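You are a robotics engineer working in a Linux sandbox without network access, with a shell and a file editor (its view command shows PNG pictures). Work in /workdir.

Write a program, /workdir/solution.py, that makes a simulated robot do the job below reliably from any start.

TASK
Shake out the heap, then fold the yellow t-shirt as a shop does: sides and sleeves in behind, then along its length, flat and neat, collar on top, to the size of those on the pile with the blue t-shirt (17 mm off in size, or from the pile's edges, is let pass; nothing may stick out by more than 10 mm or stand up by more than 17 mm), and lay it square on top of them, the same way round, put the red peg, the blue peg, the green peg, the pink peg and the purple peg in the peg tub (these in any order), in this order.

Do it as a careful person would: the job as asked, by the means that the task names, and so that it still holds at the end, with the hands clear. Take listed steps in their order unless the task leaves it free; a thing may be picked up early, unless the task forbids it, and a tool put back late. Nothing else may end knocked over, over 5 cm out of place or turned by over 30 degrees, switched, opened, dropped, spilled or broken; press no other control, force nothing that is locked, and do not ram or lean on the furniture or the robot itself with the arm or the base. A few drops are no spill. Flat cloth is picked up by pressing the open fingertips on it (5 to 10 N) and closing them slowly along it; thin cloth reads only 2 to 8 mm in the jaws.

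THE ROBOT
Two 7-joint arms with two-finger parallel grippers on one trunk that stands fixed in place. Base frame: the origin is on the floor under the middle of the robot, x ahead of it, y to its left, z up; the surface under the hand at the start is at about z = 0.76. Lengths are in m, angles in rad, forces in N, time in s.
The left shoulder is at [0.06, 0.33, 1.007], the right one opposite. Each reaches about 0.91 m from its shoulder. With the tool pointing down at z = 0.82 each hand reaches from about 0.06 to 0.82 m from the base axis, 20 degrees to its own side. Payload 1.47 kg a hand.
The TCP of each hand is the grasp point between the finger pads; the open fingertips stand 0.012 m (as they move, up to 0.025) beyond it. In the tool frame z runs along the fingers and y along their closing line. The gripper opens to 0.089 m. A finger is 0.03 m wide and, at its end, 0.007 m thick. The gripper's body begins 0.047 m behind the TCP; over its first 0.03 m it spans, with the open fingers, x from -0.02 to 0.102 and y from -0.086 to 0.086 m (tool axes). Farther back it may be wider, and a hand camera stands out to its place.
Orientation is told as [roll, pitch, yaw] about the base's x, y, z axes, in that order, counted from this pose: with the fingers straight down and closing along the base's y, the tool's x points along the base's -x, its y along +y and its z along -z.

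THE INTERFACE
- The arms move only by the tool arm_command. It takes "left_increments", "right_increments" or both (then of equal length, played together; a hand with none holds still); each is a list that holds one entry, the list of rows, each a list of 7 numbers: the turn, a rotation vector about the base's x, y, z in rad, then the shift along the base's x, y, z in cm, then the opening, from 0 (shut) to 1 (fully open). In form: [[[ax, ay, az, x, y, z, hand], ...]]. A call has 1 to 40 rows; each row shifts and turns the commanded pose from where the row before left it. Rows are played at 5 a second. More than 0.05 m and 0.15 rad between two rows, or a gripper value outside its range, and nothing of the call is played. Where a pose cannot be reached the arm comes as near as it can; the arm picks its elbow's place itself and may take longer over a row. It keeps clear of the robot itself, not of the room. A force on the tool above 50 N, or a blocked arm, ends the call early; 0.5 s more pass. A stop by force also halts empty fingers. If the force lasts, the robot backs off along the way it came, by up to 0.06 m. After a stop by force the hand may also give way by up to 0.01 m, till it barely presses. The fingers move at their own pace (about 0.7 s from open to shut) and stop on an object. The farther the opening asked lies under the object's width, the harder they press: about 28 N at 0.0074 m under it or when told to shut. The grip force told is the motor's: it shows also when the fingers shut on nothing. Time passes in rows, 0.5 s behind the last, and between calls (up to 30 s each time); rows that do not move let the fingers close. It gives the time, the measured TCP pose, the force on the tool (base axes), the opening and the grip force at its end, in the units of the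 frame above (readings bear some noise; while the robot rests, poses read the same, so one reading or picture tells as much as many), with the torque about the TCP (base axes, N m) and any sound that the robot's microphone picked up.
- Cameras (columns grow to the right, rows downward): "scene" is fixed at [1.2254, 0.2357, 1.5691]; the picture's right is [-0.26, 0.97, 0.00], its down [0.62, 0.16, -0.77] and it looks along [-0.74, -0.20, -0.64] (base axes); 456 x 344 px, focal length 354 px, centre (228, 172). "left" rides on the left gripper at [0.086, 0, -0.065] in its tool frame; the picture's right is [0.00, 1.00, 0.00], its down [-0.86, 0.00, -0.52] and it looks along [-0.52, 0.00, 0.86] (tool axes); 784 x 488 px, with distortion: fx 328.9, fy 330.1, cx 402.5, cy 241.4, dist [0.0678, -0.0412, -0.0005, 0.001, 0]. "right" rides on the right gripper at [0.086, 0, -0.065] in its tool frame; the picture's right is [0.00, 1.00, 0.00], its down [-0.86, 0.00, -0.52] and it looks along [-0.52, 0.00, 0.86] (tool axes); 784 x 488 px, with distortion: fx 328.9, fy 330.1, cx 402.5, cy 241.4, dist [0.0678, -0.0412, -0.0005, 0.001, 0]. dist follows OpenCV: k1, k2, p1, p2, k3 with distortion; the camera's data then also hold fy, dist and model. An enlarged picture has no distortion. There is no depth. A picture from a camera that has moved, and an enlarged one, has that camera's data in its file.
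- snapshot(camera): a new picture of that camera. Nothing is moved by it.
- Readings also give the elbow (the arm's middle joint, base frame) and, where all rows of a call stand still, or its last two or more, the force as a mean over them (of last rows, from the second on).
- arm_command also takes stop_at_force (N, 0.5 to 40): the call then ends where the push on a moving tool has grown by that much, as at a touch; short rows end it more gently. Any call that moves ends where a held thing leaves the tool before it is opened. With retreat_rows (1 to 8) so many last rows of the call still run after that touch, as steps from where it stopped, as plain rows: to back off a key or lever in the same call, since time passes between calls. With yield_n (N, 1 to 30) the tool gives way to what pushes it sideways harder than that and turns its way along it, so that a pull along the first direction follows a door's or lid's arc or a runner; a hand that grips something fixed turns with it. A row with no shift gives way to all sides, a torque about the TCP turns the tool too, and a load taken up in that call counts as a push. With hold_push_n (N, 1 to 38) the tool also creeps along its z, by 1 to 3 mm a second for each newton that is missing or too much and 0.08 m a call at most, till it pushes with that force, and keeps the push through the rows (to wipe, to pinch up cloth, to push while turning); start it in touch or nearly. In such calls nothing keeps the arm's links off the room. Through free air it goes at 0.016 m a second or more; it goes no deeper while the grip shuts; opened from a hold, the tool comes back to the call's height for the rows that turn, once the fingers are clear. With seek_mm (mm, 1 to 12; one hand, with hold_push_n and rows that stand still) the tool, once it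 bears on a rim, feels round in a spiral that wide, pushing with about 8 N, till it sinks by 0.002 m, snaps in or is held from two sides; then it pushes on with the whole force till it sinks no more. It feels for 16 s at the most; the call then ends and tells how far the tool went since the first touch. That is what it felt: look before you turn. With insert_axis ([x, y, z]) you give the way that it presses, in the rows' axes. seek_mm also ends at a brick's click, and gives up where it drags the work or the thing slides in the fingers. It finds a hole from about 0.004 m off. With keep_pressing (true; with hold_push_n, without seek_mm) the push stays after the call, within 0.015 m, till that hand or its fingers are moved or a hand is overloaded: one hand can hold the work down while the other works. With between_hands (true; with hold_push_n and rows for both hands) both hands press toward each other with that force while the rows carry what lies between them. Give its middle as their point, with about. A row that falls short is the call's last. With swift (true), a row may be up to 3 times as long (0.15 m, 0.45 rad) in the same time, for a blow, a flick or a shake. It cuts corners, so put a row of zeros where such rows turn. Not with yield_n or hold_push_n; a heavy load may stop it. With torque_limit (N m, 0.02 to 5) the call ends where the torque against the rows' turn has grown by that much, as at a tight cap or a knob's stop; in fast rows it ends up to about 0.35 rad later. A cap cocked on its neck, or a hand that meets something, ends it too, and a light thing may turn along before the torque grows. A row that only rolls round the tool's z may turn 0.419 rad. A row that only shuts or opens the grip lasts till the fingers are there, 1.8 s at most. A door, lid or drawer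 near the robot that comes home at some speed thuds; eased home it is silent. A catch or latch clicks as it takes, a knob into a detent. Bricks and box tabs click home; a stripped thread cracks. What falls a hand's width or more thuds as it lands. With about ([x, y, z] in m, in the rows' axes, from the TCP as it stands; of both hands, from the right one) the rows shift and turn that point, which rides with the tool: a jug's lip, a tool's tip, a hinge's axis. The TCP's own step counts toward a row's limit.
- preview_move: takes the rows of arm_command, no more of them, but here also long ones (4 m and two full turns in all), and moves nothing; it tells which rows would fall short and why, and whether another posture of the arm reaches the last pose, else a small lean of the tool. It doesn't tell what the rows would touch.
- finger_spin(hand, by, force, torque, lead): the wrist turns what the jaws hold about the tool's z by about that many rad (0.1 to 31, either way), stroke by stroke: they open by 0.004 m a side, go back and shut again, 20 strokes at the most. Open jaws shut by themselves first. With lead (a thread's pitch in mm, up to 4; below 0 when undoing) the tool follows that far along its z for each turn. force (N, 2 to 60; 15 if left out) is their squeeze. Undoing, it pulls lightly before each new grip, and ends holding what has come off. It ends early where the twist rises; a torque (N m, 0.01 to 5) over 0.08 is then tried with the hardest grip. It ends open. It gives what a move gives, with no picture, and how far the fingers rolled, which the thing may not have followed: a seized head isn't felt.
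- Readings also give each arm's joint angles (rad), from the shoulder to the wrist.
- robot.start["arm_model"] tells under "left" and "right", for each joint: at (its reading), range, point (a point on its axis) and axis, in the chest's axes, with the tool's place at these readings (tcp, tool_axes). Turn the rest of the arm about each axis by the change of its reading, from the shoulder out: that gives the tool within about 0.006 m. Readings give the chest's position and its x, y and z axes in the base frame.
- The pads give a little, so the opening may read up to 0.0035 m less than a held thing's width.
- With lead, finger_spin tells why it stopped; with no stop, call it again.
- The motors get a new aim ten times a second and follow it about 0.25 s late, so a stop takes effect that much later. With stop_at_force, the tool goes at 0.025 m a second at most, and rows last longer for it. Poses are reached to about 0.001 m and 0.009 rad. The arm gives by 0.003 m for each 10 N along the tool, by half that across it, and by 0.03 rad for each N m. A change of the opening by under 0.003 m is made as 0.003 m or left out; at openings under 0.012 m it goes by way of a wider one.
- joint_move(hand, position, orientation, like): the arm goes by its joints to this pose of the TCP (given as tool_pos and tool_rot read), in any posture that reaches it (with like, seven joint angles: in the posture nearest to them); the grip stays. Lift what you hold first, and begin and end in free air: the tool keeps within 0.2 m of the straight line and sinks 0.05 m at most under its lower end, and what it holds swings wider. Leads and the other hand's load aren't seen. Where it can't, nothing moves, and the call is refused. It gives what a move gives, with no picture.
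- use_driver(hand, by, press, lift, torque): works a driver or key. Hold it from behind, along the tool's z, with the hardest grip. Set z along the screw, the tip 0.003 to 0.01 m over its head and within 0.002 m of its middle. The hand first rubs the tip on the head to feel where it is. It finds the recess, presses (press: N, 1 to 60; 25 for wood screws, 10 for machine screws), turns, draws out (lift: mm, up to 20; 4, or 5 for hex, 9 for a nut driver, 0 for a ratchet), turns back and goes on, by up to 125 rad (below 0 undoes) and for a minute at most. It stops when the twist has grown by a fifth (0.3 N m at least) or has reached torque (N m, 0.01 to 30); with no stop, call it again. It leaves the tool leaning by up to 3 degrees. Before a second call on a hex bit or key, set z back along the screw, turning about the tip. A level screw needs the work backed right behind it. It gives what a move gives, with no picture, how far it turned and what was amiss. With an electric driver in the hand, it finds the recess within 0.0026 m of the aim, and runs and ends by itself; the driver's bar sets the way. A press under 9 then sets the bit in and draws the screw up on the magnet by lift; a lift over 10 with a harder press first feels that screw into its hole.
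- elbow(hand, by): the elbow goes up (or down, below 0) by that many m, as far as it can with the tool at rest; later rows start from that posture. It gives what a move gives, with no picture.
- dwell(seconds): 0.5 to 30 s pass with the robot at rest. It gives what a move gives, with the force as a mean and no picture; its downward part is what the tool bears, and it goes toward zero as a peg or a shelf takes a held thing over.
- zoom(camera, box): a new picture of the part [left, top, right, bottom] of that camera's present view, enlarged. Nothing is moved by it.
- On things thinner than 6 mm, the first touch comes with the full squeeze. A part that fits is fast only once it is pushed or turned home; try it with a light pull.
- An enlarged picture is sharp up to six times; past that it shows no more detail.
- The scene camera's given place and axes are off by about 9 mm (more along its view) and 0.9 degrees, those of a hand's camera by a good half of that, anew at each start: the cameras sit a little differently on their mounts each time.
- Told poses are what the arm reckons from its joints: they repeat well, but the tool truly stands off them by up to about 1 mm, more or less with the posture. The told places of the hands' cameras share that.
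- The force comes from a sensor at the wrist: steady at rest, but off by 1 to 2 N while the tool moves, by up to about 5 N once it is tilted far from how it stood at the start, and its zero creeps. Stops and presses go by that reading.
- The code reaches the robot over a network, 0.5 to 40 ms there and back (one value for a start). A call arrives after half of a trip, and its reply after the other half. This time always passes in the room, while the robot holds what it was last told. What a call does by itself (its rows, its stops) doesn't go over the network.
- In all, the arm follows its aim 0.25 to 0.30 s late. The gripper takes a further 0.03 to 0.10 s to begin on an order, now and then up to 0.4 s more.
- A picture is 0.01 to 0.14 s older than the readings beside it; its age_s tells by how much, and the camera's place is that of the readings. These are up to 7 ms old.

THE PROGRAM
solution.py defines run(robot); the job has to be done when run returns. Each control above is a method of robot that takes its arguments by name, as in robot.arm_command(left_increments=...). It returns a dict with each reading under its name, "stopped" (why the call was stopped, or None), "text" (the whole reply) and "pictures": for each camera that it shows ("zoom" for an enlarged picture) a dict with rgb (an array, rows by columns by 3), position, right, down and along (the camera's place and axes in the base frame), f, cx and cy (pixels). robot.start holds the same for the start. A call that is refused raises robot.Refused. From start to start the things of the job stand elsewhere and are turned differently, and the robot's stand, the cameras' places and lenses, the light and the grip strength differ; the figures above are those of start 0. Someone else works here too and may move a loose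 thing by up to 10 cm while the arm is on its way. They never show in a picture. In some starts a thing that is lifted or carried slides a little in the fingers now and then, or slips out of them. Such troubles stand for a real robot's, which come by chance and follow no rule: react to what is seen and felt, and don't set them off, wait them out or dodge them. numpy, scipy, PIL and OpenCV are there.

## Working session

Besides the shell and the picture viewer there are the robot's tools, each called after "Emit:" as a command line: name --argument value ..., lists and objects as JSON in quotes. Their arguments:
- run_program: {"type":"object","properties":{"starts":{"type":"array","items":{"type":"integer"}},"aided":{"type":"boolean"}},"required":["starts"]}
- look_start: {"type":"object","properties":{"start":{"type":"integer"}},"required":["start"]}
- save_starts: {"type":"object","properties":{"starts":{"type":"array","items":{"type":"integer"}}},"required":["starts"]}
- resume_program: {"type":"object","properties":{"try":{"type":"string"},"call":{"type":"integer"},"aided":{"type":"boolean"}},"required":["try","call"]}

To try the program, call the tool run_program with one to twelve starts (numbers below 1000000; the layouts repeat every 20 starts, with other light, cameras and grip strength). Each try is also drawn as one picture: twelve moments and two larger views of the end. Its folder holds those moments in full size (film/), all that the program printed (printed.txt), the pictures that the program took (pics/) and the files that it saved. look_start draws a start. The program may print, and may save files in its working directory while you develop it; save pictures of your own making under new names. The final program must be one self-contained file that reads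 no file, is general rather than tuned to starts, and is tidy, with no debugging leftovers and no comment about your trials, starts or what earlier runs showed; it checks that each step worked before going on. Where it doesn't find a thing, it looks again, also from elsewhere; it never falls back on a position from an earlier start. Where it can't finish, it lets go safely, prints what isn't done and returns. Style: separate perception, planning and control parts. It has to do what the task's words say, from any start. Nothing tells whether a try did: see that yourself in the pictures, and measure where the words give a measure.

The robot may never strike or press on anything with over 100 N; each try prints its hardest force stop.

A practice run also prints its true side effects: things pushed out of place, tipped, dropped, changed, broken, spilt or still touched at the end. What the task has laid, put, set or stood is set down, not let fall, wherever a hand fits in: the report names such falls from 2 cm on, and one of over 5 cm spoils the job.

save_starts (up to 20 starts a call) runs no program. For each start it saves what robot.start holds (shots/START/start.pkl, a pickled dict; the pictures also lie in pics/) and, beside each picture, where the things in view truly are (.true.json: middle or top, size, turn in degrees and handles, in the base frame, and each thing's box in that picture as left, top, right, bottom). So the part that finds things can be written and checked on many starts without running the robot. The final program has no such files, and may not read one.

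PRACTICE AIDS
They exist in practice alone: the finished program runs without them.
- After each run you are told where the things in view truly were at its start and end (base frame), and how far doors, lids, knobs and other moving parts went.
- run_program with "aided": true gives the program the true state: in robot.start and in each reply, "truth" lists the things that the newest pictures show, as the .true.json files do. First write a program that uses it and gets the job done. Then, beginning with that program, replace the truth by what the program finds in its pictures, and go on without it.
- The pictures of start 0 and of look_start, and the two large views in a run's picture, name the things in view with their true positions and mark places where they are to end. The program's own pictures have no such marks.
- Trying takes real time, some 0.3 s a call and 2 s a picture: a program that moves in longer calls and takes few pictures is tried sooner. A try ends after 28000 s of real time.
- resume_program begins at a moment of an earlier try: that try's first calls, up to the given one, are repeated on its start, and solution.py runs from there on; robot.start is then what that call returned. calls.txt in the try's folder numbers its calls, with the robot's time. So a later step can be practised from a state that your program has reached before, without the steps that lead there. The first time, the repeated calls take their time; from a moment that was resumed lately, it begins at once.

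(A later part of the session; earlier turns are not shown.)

```bash
cd /workdir; cat src/c_shirt.py src/d_plan.py src/f_move.py
```

```text
class Frame:
    """Coordinates on the shirt: s down from the middle between the neck points, t across."""

    def __init__(self, origin, down):
        self.origin, self.down, self.across = np.asarray(origin, float), unit(down), normal(unit(down))

    def at(self, s, t):
        return self.origin + np.multiply.outer(s, self.down) + np.multiply.outer(t, self.across)

    def of(self, points):
        offset = np.asarray(points) - self.origin
        return offset @ self.down, offset @ self.across


Collar = namedtuple('Collar', 'frame half_width neck_error shoulder_error')


def find_collar(cloth):
    """The stretch of the outline that best fits a neckline with a shoulder beside it.

    The errors are in metres; those of the shoulders are keyed by the sign of t.
    """
    share = np.linspace(-1, 1, 13)
    beyond = vec(0.006, 0.015, 0.03, 0.045, 0.06, 0.075, 0.09)
    fall = np.interp(beyond, (0, 0.015, 0.082, 0.132), (0, 0.012, 0.046, 0.075))
    probes = vec(-0.004, 0.004)[:, None]

    def misfit(frame, half):
        def along(s, t):
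            return (cloth.depth_at(frame.at(s + probes, t + 0 * probes)) - 0.85 * probes).ravel()
        return (along(0.015 * (1 - share ** 2), half * share),
                {side: along(fall, side * (half + beyond)) for side in (1, -1)})

    def rms(values):
        return float(np.sqrt(np.mean(np.minimum(np.abs(values), 0.012) ** 2)))

    def cost(frame, half):
        neck, shoulders = misfit(frame, half)
        better, worse = sorted(rms(values) for values in shoulders.values())
        return 1.5 * rms(neck) + better + 0.15 * worse

    def frame_of(x):
        return Frame(x[:2], heading(np.degrees(x[2])))

    guesses = []
    outline = cloth.outline[::2]
    for i, first in enumerate(outline):
        ahead = np.roll(outline, -i, 0)[:110]
        last = ahead[np.argmax(np.linalg.norm(ahead - first, axis=1) >= 2 * NECK_HALF - 0.003)]
        if norm(last - first) > 0:
            x = vec(*(first + last) / 2, np.radians(bearing(normal(last - first))), NECK_HALF - 0.0015)
            guesses.append((cost(frame_of(x), x[3]), x))
    fits = []
    for _, x in sorted(guesses, key=lambda guess: guess[0])[:8]:
        def residuals(x):
            neck, shoulders = misfit(frame_of(x), x[3])
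            return np.r_[1.5 * neck, shoulders[1], shoulders[-1], 0.7 * (x[3] - NECK_HALF)]
        x = least_squares(residuals, x, loss='cauchy', f_scale=0.002, x_scale=(0.01, 0.01, 0.1, 0.01), max_nfev=15).x
        fits.append((cost(frame_of(x), x[3]), x))
    x = min(fits, key=lambda fit: fit[0])[1]
    neck, shoulders = misfit(frame_of(x), x[3])
    return Collar(frame_of(x), x[3], rms(neck), {side: rms(values) for side, values in shoulders.items()})

# ---------------------------------------------------------------- planning: poses
# A pose is a vector: TCP (3), lean as a rotation vector (3), unwrapped yaw (1), finger gap (1).

Pinch = namedtuple('Pinch', 'pose shift')


def azimuth(hand, position):
    return bearing(np.asarray(position)[:2] - SHOULDER[hand][:2])


def free_yaw(hand, position):
    """The yaw in the middle of the wrist's range: the camera faces away from the shoulder."""
    return azimuth(hand, position) + 180 * SIDE[hand]


def make_pose(position, yaw, gap, tilt=0.0, toward=0.0):
    """The fingers lean by tilt from straight down toward a bearing."""
    return np.r_[position, np.radians(tilt) * heading(toward - 90), 0.0, np.radians(yaw), gap]


def tool_axes(pose):
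    return (Rotation.from_rotvec(pose[3:6]) * Rotation.from_euler('z', pose[6])).as_matrix() @ TOOL_DOWN


def altered(pose, shift=(0, 0, 0), gap=None):
    return np.r_[pose[:3] + shift, pose[3:7], pose[7] if gap is None else gap]


def finger_length(gap):
    """How far the fingertips stand beyond the TCP."""
    return 0.025 - 0.013 * (gap / FULL_GAP) ** 2


def stretch(hand, pose):
    """The distance from the shoulder to the wrist; the arm is straight at 0.649."""
    along = tool_axes(pose)[:, 2]
    flange = pose[:3] - 0.247 * along - SHOULDER[hand]
    return norm(flange - 0.076 * unit(flange - (flange @ along) * along))


def reaching(hand, position, yaw, gap, toward=None, limit=0.615, tilts=range(0, 86)):
    """The most upright pose at a position that the arm reaches with ease."""
    toward = azimuth(hand, position) if toward is None else toward
    poses = []
    for tilt in tilts:
        poses.append(make_pose(position, yaw, gap, tilt, toward))
        if stretch(hand, poses[-1]) <= limit:
            return poses[-1]
    return min(poses, key=lambda pose: stretch(hand, pose))


def camera_pose(camera, yaw, tilt=CAMERA_TILT, gap=FULL_GAP):
    """The pose that puts the hand's camera at a point; with the default tilt it looks straight down."""
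    pose = make_pose(camera, yaw, gap, tilt, yaw + 180)
    return altered(pose, -tool_axes(pose) @ CAMERA_MOUNT)


def plan_pinch(hand, centre, yaw, gap, z=TABLE_Z, anchor=(0, 0), least_tilt=0):
    """The pose with both fingertips on a surface about a point.

    With an anchor, the finger that lies in that direction stays put and the other does all the travel.
    """
    for skew, tilt in itertools.product((0, 15, -15, 30, -30, 45, -45), range(least_tilt, 36)):
        toward = nearest_angle(yaw + skew, azimuth(hand, centre), 180)
        pose = make_pose(vec(*centre, z + 0.013 * np.sin(np.radians(tilt))), yaw + skew, gap, tilt, toward)
        pose[:3] -= tool_axes(pose)[:, 2] * finger_length(gap)
        if stretch(hand, altered(pose, (0, 0, 0.02))) <= 0.635:
            return Pinch(pose, vec(*anchor, 0) * (gap - 0.004) / 2)
    raise Trouble(f'the {hand} hand cannot reach the cloth')


class LineHold:
    """Both hands hold the ends of a line on the cloth, the fingers closing across it.

    The line's angle is the bearing from the right hand to the left one.
    """

    def __init__(self, ends, final_centre, final_angle, lean=None):
        self.ends = ends
        self.centre = (ends['left'] + ends['right']) / 2
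        self.span = norm(ends['left'] - ends['right'])
        self.angle = nearest_angle(bearing(ends['left'] - ends['right']), 90)
        self.lean = lean or {hand: 0 for hand in HANDS}
        self.twist = {}
        for hand in HANDS:
            places = [(self.centre, self.angle), (final_centre, final_angle)]
            self.twist[hand] = min(range(-540, 541, 180), key=lambda twist: max(
                abs(angle + twist - free_yaw(hand, self.tip(hand, centre, angle))) for centre, angle in places))

    def tip(self, hand, centre, angle):
        return centre + SIDE[hand] * self.span / 2 * heading(angle)

    def pinches(self, gap, z=TABLE_Z, anchor=(0, 0)):
        return {hand: plan_pinch(hand, self.ends[hand], self.angle + self.twist[hand], gap, z, anchor, self.lean[hand])
                for hand in HANDS}

    def pose(self, hand, centre, angle, z):
        """One hand's pose with its fingertips on the line, leaning as little as reach and room allow."""
        tip = vec(*self.tip(hand, centre, angle), z)
        room = make_pose(tip, 0, 0, self.lean[hand], angle + 90 + 90 * SIDE[hand])
        for tilt in range(0, 76):
            pose = make_pose(tip, angle + self.twist[hand], 0, tilt, azimuth(hand, tip))
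            pose[3:6] += room[3:6]
            pose[:3] -= tool_axes(pose)[:, 2] * finger_length(0)
            if stretch(hand, pose) <= 0.625:
                break
        return pose

    def path(self, stations):
        """Waypoints for both hands through stations of (centre, angle, fingertip height)."""
        fine = [vec(*stations[0][0], *stations[0][1:])]
        for centre, angle, z in stations[1:]:
            first, last = fine[-1], vec(*centre, angle, z)
            count = int(max(abs(last[2] - first[2]) / 15, norm((last - first)[[0, 1, 3]]) / 0.12)) + 1
            fine += [first + (last - first) * (i + 1) / count for i in range(count)]
        return {hand: [self.pose(hand, s[:2], s[2], s[3]) for s in fine] for hand in HANDS}


def interpolate(starts, waypoints, step, turn):
    """Rows of poses that take each hand through its waypoints, the hands keeping time."""
    rows = {hand: [] for hand in waypoints}
    current = {hand: starts[hand] for hand in waypoints}
    for targets in zip(*waypoints.values()):
        changes = {hand: target - current[hand] for hand, target in zip(waypoints, targets)}
        count = max(max(norm(c[:3]) / step, (norm(c[3:6]) + abs(c[6])) / turn) for c in changes.values())
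        count = max(1, int(np.ceil(count - 1e-6)))
        for hand, change in changes.items():
            rows[hand] += [altered(current[hand] + change * (i + 1) / count, gap=current[hand][7] + change[7])
                           for i in range(count)]
            current[hand] = rows[hand][-1]
    return rows


def hover(hand, pose, height):
    """A pose above another, drawn toward the shoulder if the arm would be overstretched."""
    above = altered(pose, (0, 0, height))
    while stretch(hand, above) > 0.635:
        above[:2] -= 0.003 * heading(azimuth(hand, above))
    return above


# ---------------------------------------------------------------- control


class Arms:
    """Moves the two hands between poses, and raises Trouble when a move does not end as planned."""

    def __init__(self, robot):
        self.robot = robot
        self.reading = dict(robot.start)
        self.pose = {}
        self.mount = {hand: np.zeros(6) for hand in HANDS}
        self.white = {hand: np.ones(3) for hand in HANDS}
        for hand in HANDS:
            position = self.reading[f'{hand}_tool_pos']
            yaw = free_yaw(hand, position) + SIDE[hand] * np.degrees(self.reading[f'{hand}_joint angles'][6])
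            shut = self.reading[f'{hand}_gripper_force'] > 5
            self.pose[hand] = make_pose(position, yaw, 0.0 if shut else self.gap(hand))
        self._read(self.reading)

    def _read(self, reply):
        self.reading.update(reply)
        for hand, before in self.pose.items():
            turn = Rotation.from_euler('xyz', self.reading[f'{hand}_tool_rot'])
            down = vec(0, 0, -1)
            along = turn.apply(down)
            lean = unit(np.cross(down, along)) * np.arccos(np.clip(along @ down, -1, 1))
            yaw = nearest_angle((Rotation.from_rotvec(-lean) * turn).as_rotvec()[2], before[6], 2 * np.pi)
            self.pose[hand] = np.r_[self.reading[f'{hand}_tool_pos'], lean, yaw, before[7]]

    def gap(self, hand):
        return self.reading[f'{hand}_finger_gap']

    def fingertips(self, hand):
        return self.pose[hand][:3] + tool_axes(self.pose[hand])[:, 2] * finger_length(self.gap(hand))

    def holds_cloth(self, hand):
        return self.pose[hand][7] == 0 and self.gap(hand) > 0.0009

    def play(self, rows, **options):
        """Plays rows of poses; returns why they were stopped, if they were."""
        for first in range(0, len(next(iter(rows.values()))), 40):
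            increments, goals = {}, {}
            for hand, poses in rows.items():
                poses = [self.pose[hand]] + poses[first:first + 40]
                increments[f'{hand}_increments'] = [[
                    [*Rotation.from_matrix(tool_axes(b) @ tool_axes(a).T).as_rotvec().round(6).tolist(),
                     *((b - a)[:3] * 100).round(5).tolist(), float(np.clip(b[7] / FULL_GAP, 0, 1))]
                    for a, b in zip(poses, poses[1:])]]
                goals[hand] = poses[-1]
            try:
                reply = self.robot.arm_command(**increments, **options)
            except self.robot.Refused as refusal:
                raise Trouble(f'a move was refused: {refusal}')
            for hand, goal in goals.items():
                self.pose[hand] = np.r_[goal[:6], (self.pose[hand][6] + goal[6]) / 2, goal[7]]
            self._read(reply)
            if reply['stopped']:
                return reply['stopped']
        return None

    def move(self, step=0.045, turn=0.14, settle=0, **waypoints):
        """Takes the named hands through their waypoints together."""
        waypoints = {hand: w if isinstance(w, list) else [w] for hand, w in waypoints.items()}
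        for _ in range(2):
            rows = interpolate(self.pose, waypoints, step, turn)
            stopped = self.play({hand: poses + poses[-1:] * settle for hand, poses in rows.items()})
            if stopped:
                raise Trouble(stopped)
            short = [hand for hand, w in waypoints.items() if norm(self.pose[hand][:3] - w[-1][:3]) > 0.008]
            if not short:
                return
            for hand in short:
                self.raise_elbow(hand, always=True)
            waypoints = {hand: w[-1:] for hand, w in waypoints.items()}
        raise Trouble(f'the {short[0]} hand fell short of its goal')

    def raise_elbow(self, hand, always=False):
        """Brings an elbow that has drifted sideways back up, where the joints have most room."""
        if always or abs(self.reading[f'{hand}_joint angles'][2]) > 0.4:
            try:
                self._read(self.robot.elbow(hand=hand, by=0.2))
            except self.robot.Refused:
                pass

    def level_wrist(self, hand, pose):
        """Goes to a pose with the fingers level, the elbow up and the wrist bent back in the arm's plane."""
        angles = Rotation.from_matrix(tool_axes(pose) @ TOOL_DOWN).as_euler('xyz')
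        posture = [-SIDE[hand] * np.radians(azimuth(hand, pose)), -0.3, 0.0, 2.6, 0.0, -0.7, 0.0]
        try:
            reply = self.robot.joint_move(hand=hand, position=pose[:3].tolist(), orientation=angles.tolist(),
                                          like=[float(angle) for angle in posture])
            self.pose[hand][6] = pose[6]
            self._read(reply)
        except self.robot.Refused as refusal:
            note('joint_move refused', refusal)
        self.move(**{hand: pose})

    def shot(self, hand):
        return self.robot.snapshot(camera=hand)['pictures'][hand]

    def picture(self, hand):
        return Picture(self.shot(hand), self.mount[hand], self.white[hand])

    def pinch(self, pinches, clearance=0.06):
        """Presses the fingertips on the cloth and draws them together along it."""
        self.move(**{hand: [hover(hand, p.pose, clearance), altered(p.pose, (0, 0, 0.008))]
                     for hand, p in pinches.items()})
        count = max(int((p.pose[7] - 0.0125) / 0.0045) for p in pinches.values()) + 1
        rows = {}
        for hand, p in pinches.items():
            start = self.pose[hand]
            rows[hand] = [start] * 4
            for gap in [*np.linspace(start[7], 0.0125, count + 1)[1:], 0.0]:
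                share = 1 - gap / start[7]
                rows[hand].append(altered(start, (p.shift + (0, 0, 0.001)) * share, gap))
        stopped = self.play(rows, hold_push_n=7)
        if stopped:
            raise Trouble(stopped)
        for hand in pinches:
            if self.gap(hand) < 0.0017:
                raise Trouble(f'the {hand} hand missed the cloth')

    def shake(self):
        rows = {hand: [altered(self.pose[hand], (0, 0, rise)) for rise in (0.07, 0.07, 0, 0) * 2]
                for hand in HANDS}
        stopped = self.play(rows, swift=True)
        if stopped:
            raise Trouble(stopped)


    def release(self, away, hands=HANDS, gap=0.03):
        """Opens the hands so that only the finger on the side away from the cloth moves, and lifts them off."""
        rows = {}
        for hand in hands:
            start = self.pose[hand]
            opening = [altered(start, vec(*away, 0) * (g - 0.005) / 2, g) for g in (0.014, 0.022, gap, gap)]
            back = -tool_axes(start)[:, 2]
            rows[hand] = opening + [altered(opening[-1], back * rise) for rise in (0.015, 0.035, 0.06)]
        stopped = self.play(rows)
        if stopped:
            raise Trouble(stopped)
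```

```bash
cd /workdir; cat src/h_job.py dev/harness.py dev/build.sh dev/y1.py dev/y2.py
```

```text
# ---------------------------------------------------------------- the job


class Job:
    def __init__(self, robot):
        self.arms = Arms(robot)
        self.edge = None
        self.middle = 0.19

    # -- looking

    def survey(self):
        """Views the table from several places, to calibrate the hand cameras and find the table's edge."""
        arms = self.arms
        spots = {'left': [(0.42, 0.30, 0.47), (0.60, 0.22, 0.36), (0.45, 0.20, 0.50)],
                 'right': [(0.45, -0.28, 0.47), (0.60, -0.17, 0.36), (0.45, -0.20, 0.50)]}
        start = dict(arms.pose)
        shots = {hand: [arms.shot(hand)] for hand in HANDS}
        arms.move(**{hand: altered(start[hand], (0, 0, max(0, 1.15 - start[hand][2])), FULL_GAP) for hand in HANDS})
        for index, (share, tilt) in enumerate(((0.5, 31), (0.75, 15), (1.0, 31))):
            poses = {}
            for hand in HANDS:
                x, y, height = spots[hand][index]
                yaw = (1 - share) * np.degrees(start[hand][6]) + share * 180 * SIDE[hand]
                poses[hand] = camera_pose(vec(x, y, TABLE_Z + height), yaw, tilt)
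            arms.move(settle=1, **poses)
            for hand in HANDS:
                shots[hand].append(arms.shot(hand))
                arms.raise_elbow(hand)
        for hand in HANDS:
            arms.mount[hand] = calibrate_mount(shots[hand])
            arms.white[hand] = table_white(shots[hand][-1])
        self.edge = find_table_edge(Picture(shots['left'][1], arms.mount['left'], arms.white['left']))

    def overview(self, y=None):
        """Lifts both hands clear and takes a picture of the table from above with the left one."""
        arms = self.arms
        spots = {'left': self.middle if y is None else y, 'right': -0.2}
        waypoints = {}
        for hand in HANDS:
            pose = arms.pose[hand]
            waypoints[hand] = [hover(hand, pose, max(0.0, TABLE_Z + 0.15 - pose[2])),
                               camera_pose(vec(self.edge + 0.17, spots[hand], TABLE_Z + 0.5), 180 * SIDE[hand])]
        arms.move(settle=1, **waypoints)
        for hand in HANDS:
            arms.raise_elbow(hand)
        return Cloth(arms.picture('left'), self.edge)

    # -- shaking out

    def hang_from(self, cloth, tip):
        """Picks the shirt up near a point of its outline and lets it hang from the left hand."""
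        arms = self.arms
        spot = cloth.within(tip, 0.022)
        arms.level_wrist('right', self.side_view(SHOULDER['right'][:2] + 0.7 * heading(20), 0, TABLE_Z + 0.38))
        arms.pinch({'left': plan_pinch('left', spot, free_yaw('left', spot), 0.05)}, clearance=0.12)
        place = vec(self.edge + 0.14, 0.25)
        yaw = free_yaw('left', place)
        arms.move(left=[hover('left', arms.pose['left'], 0.1),
                        reaching('left', vec(*place, TABLE_Z + 0.36), yaw, 0, tilts=range(20, 86))],
                  right=[arms.pose['right'], self.side_view(place, 0, TABLE_Z + 0.34)])
        arms.move(step=0.03, settle=3, left=reaching('left', vec(*place, TABLE_Z + 0.68), yaw, 0, tilts=[62]),
                  right=self.side_view(place, 28, TABLE_Z + 0.34))

    @staticmethod
    def side_view(place, swing, height):
        """The right hand's pose for seeing the end of a cloth that hangs over a place, down to a height."""
        way = azimuth('right', place) + swing
        return camera_pose(vec(*(place - 0.26 * heading(way)), height + 0.11), way - 180, 80)

    def sight_low_end(self, holder):
        picture = self.arms.picture('right')
        ray = find_low_end(picture, holder)
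        if ray is None:
            raise Trouble('the hanging shirt is not in view')
        return picture.origin, ray

    def take_low_end(self):
        """Grips the lowest end of the hanging shirt with the right hand."""
        arms = self.arms
        holder = arms.fingertips('left')
        way = azimuth('right', holder)
        origin, ray = self.sight_low_end(holder)
        height = origin[2] + ray[2] * norm(holder[:2] - origin[:2]) / norm(ray[:2])
        sights = []
        for swing in (28, 0):
            arms.move(settle=1, right=self.side_view(holder[:2], swing, max(height, TABLE_Z + 0.14)))
            sights += self.sight_low_end(holder)
        end, miss = closest_approach(*sights)
        note('low end', end, 'from holder', end - holder, 'miss', miss)
        if norm(end[:2] - holder[:2]) > 0.13 or end[2] < TABLE_Z + 0.1:
            raise Trouble('the low end of the shirt was not made out')
        grip = make_pose(end + (0, 0, 0.022), way - 180, FULL_GAP, 88, way)
        arms.move(step=0.035, right=[altered(grip, -0.09 * vec(*heading(way), 0)), grip])
        note(arms.picture('right') and '')
        arms.move(right=altered(arms.pose['right'], gap=0.0))
        if not arms.holds_cloth('right'):
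            raise Trouble('the right hand missed the low end')

    def shake_and_spread(self):
        """Stretches the shirt between the hands, shakes it and trails it down on to the table."""
        arms = self.arms
        length = norm(arms.fingertips('left') - arms.pose['right'][:3]) - 0.005
        note('length', length, arms.gap('left'), arms.gap('right'))
        low = max(0.0, 0.22 - length / 2)

        def pair(x, z):
            return {'left': reaching('left', vec(self.edge + x, low + length, TABLE_Z + z), 170, 0),
                    'right': reaching('right', vec(self.edge + x, low, TABLE_Z + z), -120, 0)}

        way = azimuth('right', arms.pose['right'])
        upright = make_pose(arms.pose['right'][:3] + vec(*(-0.08 * heading(way)), 0.04), way - 180, 0, 15, way)
        beside = upright[:3] + 0.9 * length * unit(vec(0.1, 0.8, 0.6))
        arms.move(left=[reaching('left', beside, 170, 0, tilts=range(35, 86)), pair(0.09, 0.40)['left']],
                  right=[upright, pair(0.09, 0.40)['right']])
        arms.shake()
        path = [pair(0.09, 0.36), pair(0.12, 0.28), pair(0.37, 0.05), pair(0.41, 0.04)]
        arms.move(**{hand: [poses[hand] for poses in path] for hand in HANDS})
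        arms.move(**{hand: altered(arms.pose[hand], gap=0.05) for hand in HANDS})

    def let_go(self):
        """Lowers whatever cloth is in the hands on to the table and opens them."""
        arms = self.arms
        held = [hand for hand in HANDS if arms.holds_cloth(hand)]
        high = [hand for hand in held if arms.pose[hand][2] > TABLE_Z + 0.07]
        empty = [hand for hand in HANDS if hand not in held]
        if high and empty:
            hand = empty[0]
            arms.move(**{hand: [hover(hand, altered(arms.pose[hand], gap=FULL_GAP), 0.05),
                                camera_pose(vec(self.edge + 0.12, 0.2 + 0.42 * SIDE[hand], TABLE_Z + 0.5), 180 * SIDE[hand])]})
        if high:
            waypoints = {}
            for hand in high:
                y = self.middle + (0.1 * SIDE[hand] if len(high) == 2 else 0)
                yaw = free_yaw(hand, vec(self.edge + 0.25, y))
                waypoints[hand] = [reaching(hand, vec(self.edge + 0.17, y, max(arms.pose[hand][2] - 0.1, TABLE_Z + 0.2)), yaw, 0),
                                   reaching(hand, vec(self.edge + 0.3, y, TABLE_Z + 0.07), yaw, 0)]
            arms.move(**waypoints)
        arms.move(**{hand: altered(arms.pose[hand], gap=max(0.05, arms.pose[hand][7])) for hand in HANDS})


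import time as _time
_state = {'n': 0, 't': 0.0, 't0': _time.time()}
def note(*a):
    a = [np.round(x, 4) if isinstance(x, (np.ndarray, float, np.floating)) else x for x in a]
    with open('notes.txt', 'a') as f: print(f"#{_state['n']} [{_state['t']:.0f}s r{_time.time()-_state['t0']:.0f}]", *a, file=f)
class Spy:
    def __init__(s, r): s._r = r; s.start = r.start; s.Refused = r.Refused; s.truth = {}
    def __getattr__(s, name):
        def call(**k):
            o = getattr(s._r, name)(**k); _state['n'] += 1; _state['t'] = o.get('time', _state['t'])
            for t in o.get('truth', []) if name == 'snapshot' else []:
                s.truth[t['name']] = t
                if t['name'].startswith('yellow'): note('   T', k.get('camera'), {a: b for a, b in t.items() if a not in ('name', 'box')})
            if name == 'snapshot' and o.get('truth'):
                import json
                with open('truth.jsonl', 'a') as f: print(json.dumps({'n': _state['n'], 'cam': k['camera'], 'pos': [float(x) for x in o['pictures'][k['camera']]['position']], 'truth': o['truth']}), file=f)
            if name in ('arm_command', 'elbow', 'joint_move'):
                note('   .', name[:3], *[f"{h[0]} {np.round(np.array(o[h+'_tool_pos'])*1000).astype(int)} g{o[h+'_finger_gap']*1000:.1f} F{o[h+'_ft_force']} q{np.round(o[h+'_joint angles'],1)}" for h in HANDS])
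            if o.get('stopped'): note('   STOP', o['stopped'])
            for l in o['text'].split('\n'):
                if 'reach' in l or 'sound' in l or 'heard' in l: note('   !', l)
            return o
        return call
#!/bin/bash
# usage: build.sh main.py   (development build)
cd /workdir; cat src/[a-y]_*.py dev/harness.py "$@" > solution.py; python3 -m py_compile solution.py && python3 -m pyflakes solution.py 2>/dev/null; wc -l solution.py

def run(robot):
    robot = Spy(robot); job = Job(robot); arms = job.arms
    job.survey(); note('edge', job.edge, 'mount', arms.mount['left'], arms.mount['right'], 'white', arms.white['left'], arms.white['right'])
    cloth = job.overview(0.40)
    tip = cloth.outline[np.argmax(np.linalg.norm(cloth.outline - cloth.centre, axis=1))]
    for k in range(2):
        try:
            note('ROUND', k, 'tip', tip, 'area', cloth.area)
            job.hang_from(cloth, tip)
            robot.snapshot(camera='scene')
            job.take_low_end()
            job.shake_and_spread()
        except Trouble as t:
            note('TROUBLE', t)
            job.let_go()
        cloth = job.overview(); arms.picture('right')
        tip = cloth.extreme(vec(0.3, -1))

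class Frame:
    def __init__(s, t):
        c = np.array(t['own_corners'])[:, :2]; n = np.array(t['neck'][:2])
        s.hem = c[:2]; s.down = unit(c[:2].mean(0) - n); s.across = normal(s.down); s.origin = c[:2].mean(0) - 0.43 * s.down
    def at(s, a, t): return s.origin + a * s.down + t * s.across

def ends_of(a, b):
    return {'left': a, 'right': b} if a[1] > b[1] else {'left': b, 'right': a}

def spread(job, hold, x_end, drag, hang, y, shake=False):
    arms = job.arms; d = vec(drag, 0); end = vec(x_end, y); Z = TABLE_Z
    top = end - d * (hang + 0.0)
    up = vec(job.edge + 0.2, y) if shake else top
    arms.move(**hold.path([(hold.centre, hold.angle, Z + 0.05), ((hold.centre + up) / 2, (hold.angle + 90) / 2, Z + 0.65 * hang), (up, 90, Z + hang + 0.03)]), settle=0 if shake else 3)
    if shake:
        arms.shake()
        arms.move(step=0.035, **hold.path([(top, 90, Z + hang + 0.03)]), settle=3)
    job.arms.robot.snapshot(camera='scene')
    arms.move(step=0.035, **hold.path([(top, 90, Z + hang - 0.01), (end - d * 0.08, 90, Z + 0.06), (end - d * 0.025, 90, Z + 0.015), (end, 90, Z + 0.008)]))
    arms.release(d)

def side_fold(job, ends, out, full):
    arms = job.arms; Z = TABLE_Z
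    hold = LineHold(ends, (ends['left'] + ends['right']) / 2, 90)
    arms.pinch(hold.pinches(0.04, anchor=-out))
    note('gaps', arms.gap('left'), arms.gap('right'))
    if full:
        drag = np.sign(out[0])
        spread(job, hold, job.edge + (0.07 if drag < 0 else 0.33), drag, 0.32, 0.19)
    else:
        c = hold.centre - out * 0.018; a = hold.angle
        arms.move(step=0.03, settle=2, **hold.path([(c - out * w, a, Z + h) for w, h in ((0.015, 0.04), (0.09, 0.125), (0.135, 0.145))]))
        job.arms.robot.snapshot(camera='scene')
        arms.move(step=0.025, **hold.path([(c - out * w, a, Z + h) for w, h in ((0.075, 0.06), (0.025, 0.015), (0.0, 0.008))]))
        arms.release(out)

def look(job):
    job.overview(); job.arms.robot.snapshot(camera='scene')
    return job.arms.robot.truth['yellow t-shirt']

def setup(robot):
    robot = Spy(robot); job = Job(robot); job.edge = 0.30
    job.arms.white['left'] = vec(199, 191, 184)
    return robot, job, job.arms


def length_fold(job, centre, up, pile, pile_angle, top_z, half=0.074, inset=0.02):
    arms = job.arms; Z = TABLE_Z
    ends = {'left': centre + half * normal(up), 'right': centre - half * normal(up)}
    near = min(HANDS, key=lambda h: ends[h][0])
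    ahead = heading(pile_angle); end = pile - (0.1145 - inset) * ahead; A = pile_angle + 90
    hold = LineHold(ends, end, A, {h: 30 * (h == near) for h in HANDS})
    hold.twist = {h: round((180 * SIDE[h] - hold.angle) / 180) * 180 for h in HANDS}
    arms.pinch(hold.pinches(0.05)); note('gaps', arms.gap('left'), arms.gap('right'))
    top = end + 0.215 * ahead
    arms.move(step=0.03, settle=3, **hold.path([(centre, hold.angle, Z + 0.05), (centre, hold.angle, Z + 0.28), (top, A, top_z + 0.24)]))
    arms.robot.snapshot(camera='scene'); arms.robot.zoom(camera='scene', box=[90, 60, 270, 220])
    arms.move(step=0.025, **hold.path([(top, A, top_z + 0.205), (end + 0.07 * ahead, A, top_z + 0.06), (end + 0.02 * ahead, A, top_z + 0.022), (end, A, top_z + 0.016)]))
    arms.release(-ahead)

def close_look(job, c, z):
    arms = job.arms
    arms.move(left=camera_pose(vec(0.45, 0.3, 1.26), 180), right=[hover('right', arms.pose['right'], 0.1), camera_pose(vec(*c, z + 0.3), -180)][1], settle=1)
    arms.shot('right'); arms.robot.zoom(camera='scene', box=[100, 140, 210, 230])

def run(robot):
    robot, job, arms = setup(robot)
    side_fold(job, ends_of(vec(0.454, 0.362), vec(0.462, 0.0)), vec(-1, 0), False)
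    look(job)
    length_fold(job, vec(0.551, 0.173), vec(0, 1), vec(0.455, -0.226), 1, 0.802)
    close_look(job, vec(0.455, -0.226), 0.82)
```

```bash
cd /workdir; cat dev/mock.py dev/t_collar.py dev/vv.py dev/show.py dev/util.py; cat /tmp/m2.py; ls runs; ls runs/016*; cat runs/016*/notes.txt | grep -v "   \. " | head -30
```

```text
import sys,pickle,copy,os; sys.path.insert(0,'/workdir'); sys.path.insert(0,'/workdir/dev')
import numpy as np, cv2
from scipy.spatial.transform import Rotation as Rot
from util import load, project
from kin import K,R0
class Refused(Exception): pass
def segdist(a,b,c,d):
    t=np.linspace(0,1,12)[:,None]; P=a+(b-a)*t; Q=c+(d-c)*t
    return np.linalg.norm(P[:,None]-Q[None],axis=2).min()
def capsules(h,q):
    t,R,P,A=K[h].fk(q); z=R[:,2]; x=R[:,0]; y=R[:,1]
    top=t-0.247*z
    return [('upper',P[1],P[3],0.06),('fore1',P[3],P[5]+0.22*A[4]*np.sign((P[3]-P[5])@A[4]),0.055),('fore',P[5]+0.22*A[4]*np.sign((P[3]-P[5])@A[4]),P[5],0.05),('wrist',P[5],top,0.045),('body',top,t-0.09*z,0.04),('palm',t-0.08*z+0.03*y,t-0.08*z-0.03*y,0.035),('cam',t-0.15*z+0.03*x,t-0.075*z+0.085*x,0.022),('fing',t-0.05*z,t+0.01*z,0.018)]
class Mock:
    Refused=Refused
    def __init__(s,start=0,tex='runs/003_start0/pics/029_left.png',err=np.zeros(6),verbose=False):
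        s.start=pickle.load(open(f'/workdir/shots/{start}/start.pkl','rb')); s.d={k:v for k,v in s.start.items() if k not in('pictures','arm_model')}
        s.tex=load('/workdir/'+tex); s.err=err; s.v=verbose; s.n=0
        s.p={h:np.array(s.d[h+'_tool_pos']) for h in K}; s.R={h:Rot.from_euler('xyz',s.d[h+'_tool_rot']).as_matrix()@R0 for h in K}
        s.q={h:np.array(s.d[h+'_joint angles']) for h in K}; s.g={h:1.0 for h in K}; s.t=0; s.rays=None
    def out(s):
        s.n+=1
        for h in K:
            s.d[h+'_tool_pos']=list(s.p[h]); s.d[h+'_tool_rot']=list(Rot.from_matrix(s.R[h]@R0).as_euler('xyz')); s.d[h+'_joint angles']=list(s.q[h])
            s.d[h+'_finger_gap']=max(0.003,s.g[h]*0.089)
        s.d.update(time=s.t,stopped=None,text='',pictures={}); return dict(s.d)
    def arm_command(s,swift=False,**k):
        rows={h:k[h+'_increments'][0] for h in K if h+'_increments' in k}; n=len(next(iter(rows.values()))); assert all(len(r)==n for r in rows.values()) and n<=40
        worst={}; near=(1,)
        for i in range(n):
            for h,r in rows.items():
                r=np.array(r[i]); m=3 if swift else 1
                assert np.linalg.norm(r[:3])<=0.15*m and np.linalg.norm(r[3:6])<=5*m and 0<=r[6]<=1,(h,i,r)
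                s.p[h]=s.p[h]+r[3:6]/100; s.R[h]=Rot.from_rotvec(r[:3]).as_matrix()@s.R[h]; s.g[h]=r[6]
                q=s.q[h].copy(); q[2]*=0.9
                s.q[h],e=K[h].ik(s.p[h],s.R[h],q,25)
                if e>0.004: worst[h]=(i,round(e,3),s.p[h].round(2),s.q[h].round(1))
            near=min(near,min((segdist(a[1],a[2],b[1],b[2])-a[3]-b[3],a[0],b[0],i) for a in capsules('left',s.q['left']) for b in capsules('right',s.q['right'])))
        s.t+=n*0.2+0.5
        if worst: print(f'#{s.n+1} IK',worst)
        if near[0]<0.02: print(f'#{s.n+1} NEAR',near,s.p)
        if s.v: print(f'#{s.n+1} {s.t:.1f}',*[f'{h[0]} {s.p[h].round(3)} {s.q[h].round(1)}' for h in rows])
        return s.out()
    def elbow(s,hand,by):
        for _ in range(20):
            q=s.q[hand].copy(); q[2]*=0.7; s.q[hand],e=K[hand].ik(s.p[hand],s.R[hand],q)
        s.t+=1; return s.out()
    def joint_move(s,hand,position,orientation,like):
        s.p[hand]=np.array(position); s.R[hand]=Rot.from_euler('xyz',orientation).as_matrix()@R0; s.q[hand],e=K[hand].ik(s.p[hand],s.R[hand],like); s.t+=3
        if s.v: print('jm',s.q[hand].round(2),e)
        return s.out()
    def dwell(s,seconds): s.t+=seconds; return s.out()
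    def snapshot(s,camera):
        o=s.out(); pic=dict(s.start['pictures'][camera])
        if camera!='scene':
            R=s.R[camera]; A=R@np.array([[0,1,0],[-0.857,0,-0.515],[-0.515,0,0.857]]).T; A=Rot.from_matrix(A).as_matrix(); c=s.p[camera]+R@[0.086,0,-0.065]
            pic.update(position=c,right=A[:,0],down=A[:,1],along=A[:,2])
            H,W=pic['rgb'].shape[:2]; uv=np.dstack(np.meshgrid(np.arange(W)+.5,np.arange(H)+.5)).reshape(-1,1,2)
            n=cv2.undistortPoints(uv,np.array([[pic['f'],0,pic['cx']],[0,pic['fy'],pic['cy']],[0,0,1]]),np.array(pic['dist'])).reshape(H,W,2)
            c2=c+A@s.err[:3]; A2=A@Rot.from_rotvec(s.err[3:]).as_matrix()
            d=np.dstack([n,np.ones((H,W))])@A2.T; P=c2+d*((0.76-c2[2])/np.minimum(d[...,2],-1e-3))[...,None]
            m=project(s.tex,P).astype(np.float32)-0.5; im=cv2.remap(s.tex['rgb'],m[...,0],m[...,1],cv2.INTER_LINEAR)
            if camera=='right' and s.g['left']==0 and s.p['left'][2]>1.3:
                im[:]=(180,165,160); t=s.p['left']; a=A[:,0]*0.07
                cv2.fillPoly(im,[project(pic,np.array([t-[0,0,0.3]+a,t-[0,0,0.48],t-[0,0,0.3]-a])).astype(np.int32)],(200,140,50))
            pic['rgb']=im
        o['pictures']={camera:pic}; return o
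if __name__=='__main__':
    import solution
    os.chdir('/tmp'); open('notes.txt','w')
    m=Mock(int(sys.argv[1]),*sys.argv[2:3],err=np.array([0.003,-0.004,0.002,0.006,-0.005,0.004]),verbose='V' in os.environ); solution.run(m)
    print(*[l for l in open('notes.txt') if '   . ' not in l],sep='')
import sys,time; sys.path.insert(0,'/workdir')
from dev.vv import *
import solution as S
def cloth_of(f,edge=0.30):
    p=load(f); return S.Cloth(S.Picture(p,np.zeros(6),S.table_white(p)),edge)
def draw(c,k=0.55):
    im=np.clip(c.view.colours*200,0,255).astype(np.uint8).copy()
    return im
def px(c,p): q=(np.asarray(p)-c.view.low)/c.view.step; return (int(round(q[1])),int(round(q[0])))
def fin(c,im,txt,k=0.55,y=(-0.1,0.6)):
    a=int((y[0]-c.view.low[1])/c.view.step); b=int((y[1]-c.view.low[1])/c.view.step)
    im=cv2.resize(im[::-1,a:b][:,::-1],None,fx=k,fy=k,interpolation=cv2.INTER_AREA); im=np.ascontiguousarray(im)
    for i,t in enumerate(txt.split('\n')): cv2.putText(im,t,(3,14+14*i),0,0.45,(0,0,0),3); cv2.putText(im,t,(3,14+14*i),0,0.45,(0,255,0),1)
    return im
if __name__=='__main__':
    ims=[]
    for r in sorted(glob.glob('/workdir/runs/*')):
        for f in overviews(r)[(2 if '014' in r else 0):]:
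            try: c=cloth_of(f,0.2 if '114' in r else 0.3)
            except Exception as e: print(f,e); continue
            if c.area<0.04: continue
            t=time.time(); k=S.find_collar(c); t=time.time()-t
            im=draw(c)
            for a,b in (((0,-k.half_width),(0,k.half_width)),((0,0),(0.1,0))): cv2.line(im,px(c,k.frame.at(*a)),px(c,k.frame.at(*b)),(255,0,0),2)
            ims.append(fin(c,im,f"{r[-12:]}/{os.path.basename(f)[:3]} {t:.1f}s\nn{k.neck_error*1e3:.1f} s{k.shoulder_error[1]*1e3:.1f} {k.shoulder_error[-1]*1e3:.1f} h{k.half_width*1e3:.0f}",0.45))
    print(len(ims)); save('/tmp/a.png',tile(ims[-42:],6,1900))
import sys; sys.path.insert(0,'/workdir')
from dev.show import *
def overviews(r,cam='left'): return [f for f in pics(r,cam) if load(f)['along'][2]<-0.97 and load(f)['position'][2]>1.05]
def crop(f,box=(130,60,456,344),k=2.0):
    im=load(f)['rgb'][box[1]:box[3],box[0]:box[2]]; return lab(cv2.resize(im,None,fx=k,fy=k,interpolation=cv2.INTER_CUBIC),os.path.basename(f)[:-4])
import sys,glob,os; sys.path.insert(0,'/workdir/dev')
from util import *
def last(n=1): return sorted(glob.glob('/workdir/runs/*'),key=os.path.getmtime)[-n:]
def pics(run,c='*'): return [f for f in sorted(glob.glob(f'{run}/pics/*_{c}.png'))]
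def tile(ims,cols,w=None):
    h=max(i.shape[0] for i in ims); W=max(i.shape[1] for i in ims)
    ims=[cv2.copyMakeBorder(np.ascontiguousarray(i),0,h-i.shape[0],0,W-i.shape[1],cv2.BORDER_CONSTANT) for i in ims]
    while len(ims)%cols: ims.append(ims[0]*0)
    out=np.vstack([np.hstack(ims[i:i+cols]) for i in range(0,len(ims),cols)])
    if w and out.shape[1]>w: out=cv2.resize(out,(w,int(out.shape[0]*w/out.shape[1])),interpolation=cv2.INTER_AREA)
    return out
def lab(im,t):
    im=np.ascontiguousarray(im); cv2.putText(im,t,(40,im.shape[0]-8),0,0.6,(0,0,0),3); cv2.putText(im,t,(40,im.shape[0]-8),0,0.6,(0,255,0),1); return im
def top(f,B=(0.27,0.80,-0.08,0.48,0.001),z=0.762): return lab(grid(ortho(load(f),*B,z=z),*B),f.split('/')[-3][4:]+'/'+os.path.basename(f)[:-4])
def raw(f,w=560):
    im=load(f)['rgb']; return lab(cv2.resize(im,(w,int(im.shape[0]*w/im.shape[1])),interpolation=cv2.INTER_AREA if w<im.shape[1] else cv2.INTER_CUBIC),os.path.basename(f)[:-4])
import json, pickle, numpy as np, cv2
def load(path):
    p=json.load(open(path.replace('.png','.json')))
    p={k:(np.array(v) if isinstance(v,list) else v) for k,v in p.items()}
    p['rgb']=cv2.imread(path)[:,:,::-1].copy()
    return p
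def project(pic,P):
    d=np.asarray(P,float)-pic['position']
    z=d@pic['along']; zz=np.where(z>1e-3,z,1e-3)
    x=d@pic['right']/zz; y=d@pic['down']/zz
    bad=z<=1e-3
    if pic.get('dist') is not None:
        k1,k2,p1,p2,k3=pic['dist']; r2=x*x+y*y
        bad=bad|(r2>2.3)
        s=1+k1*r2+k2*r2*r2+k3*r2**3
        x,y=x*s+2*p1*x*y+p2*(r2+2*x*x), y*s+p1*(r2+2*y*y)+2*p2*x*y
    u=pic['f']*x+pic['cx']; v=pic.get('fy',pic['f'])*y+pic['cy']
    return np.stack([np.where(bad,-1e4,u),np.where(bad,-1e4,v)],-1)
def ortho(pic,x0=0.15,x1=0.95,y0=-0.5,y1=0.9,res=0.001,z=0.76):
    # image: up=+x, left=+y
    xs=np.arange(x1,x0,-res); ys=np.arange(y1,y0,-res)
    X,Y=np.meshgrid(xs,ys,indexing='ij')
    uv=project(pic,np.stack([X,Y,np.full_like(X,z)],-1)).astype(np.float32)
    return cv2.remap(pic['rgb'],uv[...,0]-0.5,uv[...,1]-0.5,cv2.INTER_CUBIC)
def grid(im,x0,x1,y0,y1,res,step=0.1):
    im=np.ascontiguousarray(im)
    for x in np.arange(np.ceil(x0/step)*step,x1,step):
        for y in np.arange(np.ceil(y0/step)*step,y1,step):
            cv2.drawMarker(im,(int(round((y1-y)/res)),int(round((x1-x)/res))),(0,160,255),cv2.MARKER_CROSS,7,1)
        cv2.putText(im,f'{x:.2f}',(0,int((x1-x)/res)+4),0,0.4,(255,0,0),1)
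    for y in np.arange(np.ceil(y0/step)*step,y1,step):
        cv2.putText(im,f'{y:.2f}',(int((y1-y)/res)-14,12),0,0.4,(255,0,0),1)
    return im
def save(path,rgb): cv2.imwrite(path,np.ascontiguousarray(rgb[:,:,::-1]))
import sys; sys.path.insert(0,'/workdir/dev'); sys.path.insert(0,'/workdir')
from mock import *
import solution as S
os.chdir('/tmp')
m=Mock(0,verbose=True); m.zoom=lambda **k: m.out()
robot,job,arms=S.setup(m)
for up in (1,-1):
    job.overview()
    S.length_fold(job,S.vec(0.551,0.173),S.vec(0,up),S.vec(0.455,-0.226),1,0.802)
    S.close_look(job,S.vec(0.455,-0.226),0.82)
002_start0
003_start0
003_start3
004_start0
005_start0
006_start0
007_start0
008_start0
009_start0
010_start0
012_start0
013_start0
014_start100
014_start101
014_start102
014_start103
014_start110
014_start113
014_start114
014_start117
015_start100
016_start100
calls.txt
film
film.png
notes.txt
pics
printed.txt
solution.py
truth.jsonl
#2 [130s r379] gaps 0.004 0.0047
#4 [134s r404]    T scene {'centre': [0.604, 0.205, 0.821], 'corners': [[0.513, 0.314, 0.769], [0.592, -0.022, 0.762], [0.649, -0.02, 0.762], [0.618, 0.412, 0.875]], 'top_z': 0.916, 'own_corners': [[0.602, -0.02, 0.842], [0.592, -0.022, 0.762], [0.518, 0.308, 0.77], [0.574, 0.321, 0.776]], 'lies_open': 0.24, 'neck': [0.606, 0.399, 0.822]}
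#8 [142s r447]    T left {'centre': [0.551, 0.206, 0.768], 'corners': [[0.461, 0.388, 0.768], [0.469, -0.022, 0.763], [0.645, -0.019, 0.766], [0.643, 0.385, 0.778]], 'top_z': 0.789, 'own_corners': [[0.534, -0.018, 0.761], [0.59, -0.02, 0.761], [0.516, 0.308, 0.763], [0.572, 0.32, 0.765]], 'lies_open': 0.52, 'neck': [0.552, 0.399, 0.762]}
#9 [142s r448]    T scene {'centre': [0.551, 0.206, 0.768], 'corners': [[0.461, 0.388, 0.768], [0.469, -0.022, 0.763], [0.645, -0.019, 0.766], [0.643, 0.385, 0.778]], 'top_z': 0.789, 'own_corners': [[0.534, -0.018, 0.761], [0.59, -0.02, 0.761], [0.516, 0.308, 0.763], [0.572, 0.32, 0.765]], 'lies_open': 0.52, 'neck': [0.552, 0.399, 0.762]}
#11 [156s r548] gaps 0.0065 0.0077
#13 [163s r601]    T scene {'centre': [0.575, -0.218, 0.946], 'corners': [[0.543, -0.307, 0.891], [0.623, -0.306, 0.84], [0.646, -0.129, 0.858], [0.538, -0.116, 0.866]], 'top_z': 1.059, 'own_corners': [[0.557, -0.125, 0.855], [0.558, -0.269, 0.866], [0.551, -0.221, 0.884], [0.567, -0.218, 0.867]], 'lies_open': 0.12, 'neck': [0.596, -0.214, 0.825]}
#18 [175s r694]    T right {'centre': [0.443, -0.217, 0.815], 'corners': [[0.339, -0.147, 0.815], [0.352, -0.317, 0.804], [0.563, -0.312, 0.813], [0.535, -0.1, 0.789]], 'top_z': 0.84, 'own_corners': [[0.494, -0.113, 0.772], [0.49, -0.287, 0.811], [0.49, -0.219, 0.809], [0.522, -0.213, 0.803]], 'lies_open': 0.32, 'neck': [0.566, -0.215, 0.801]}
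```

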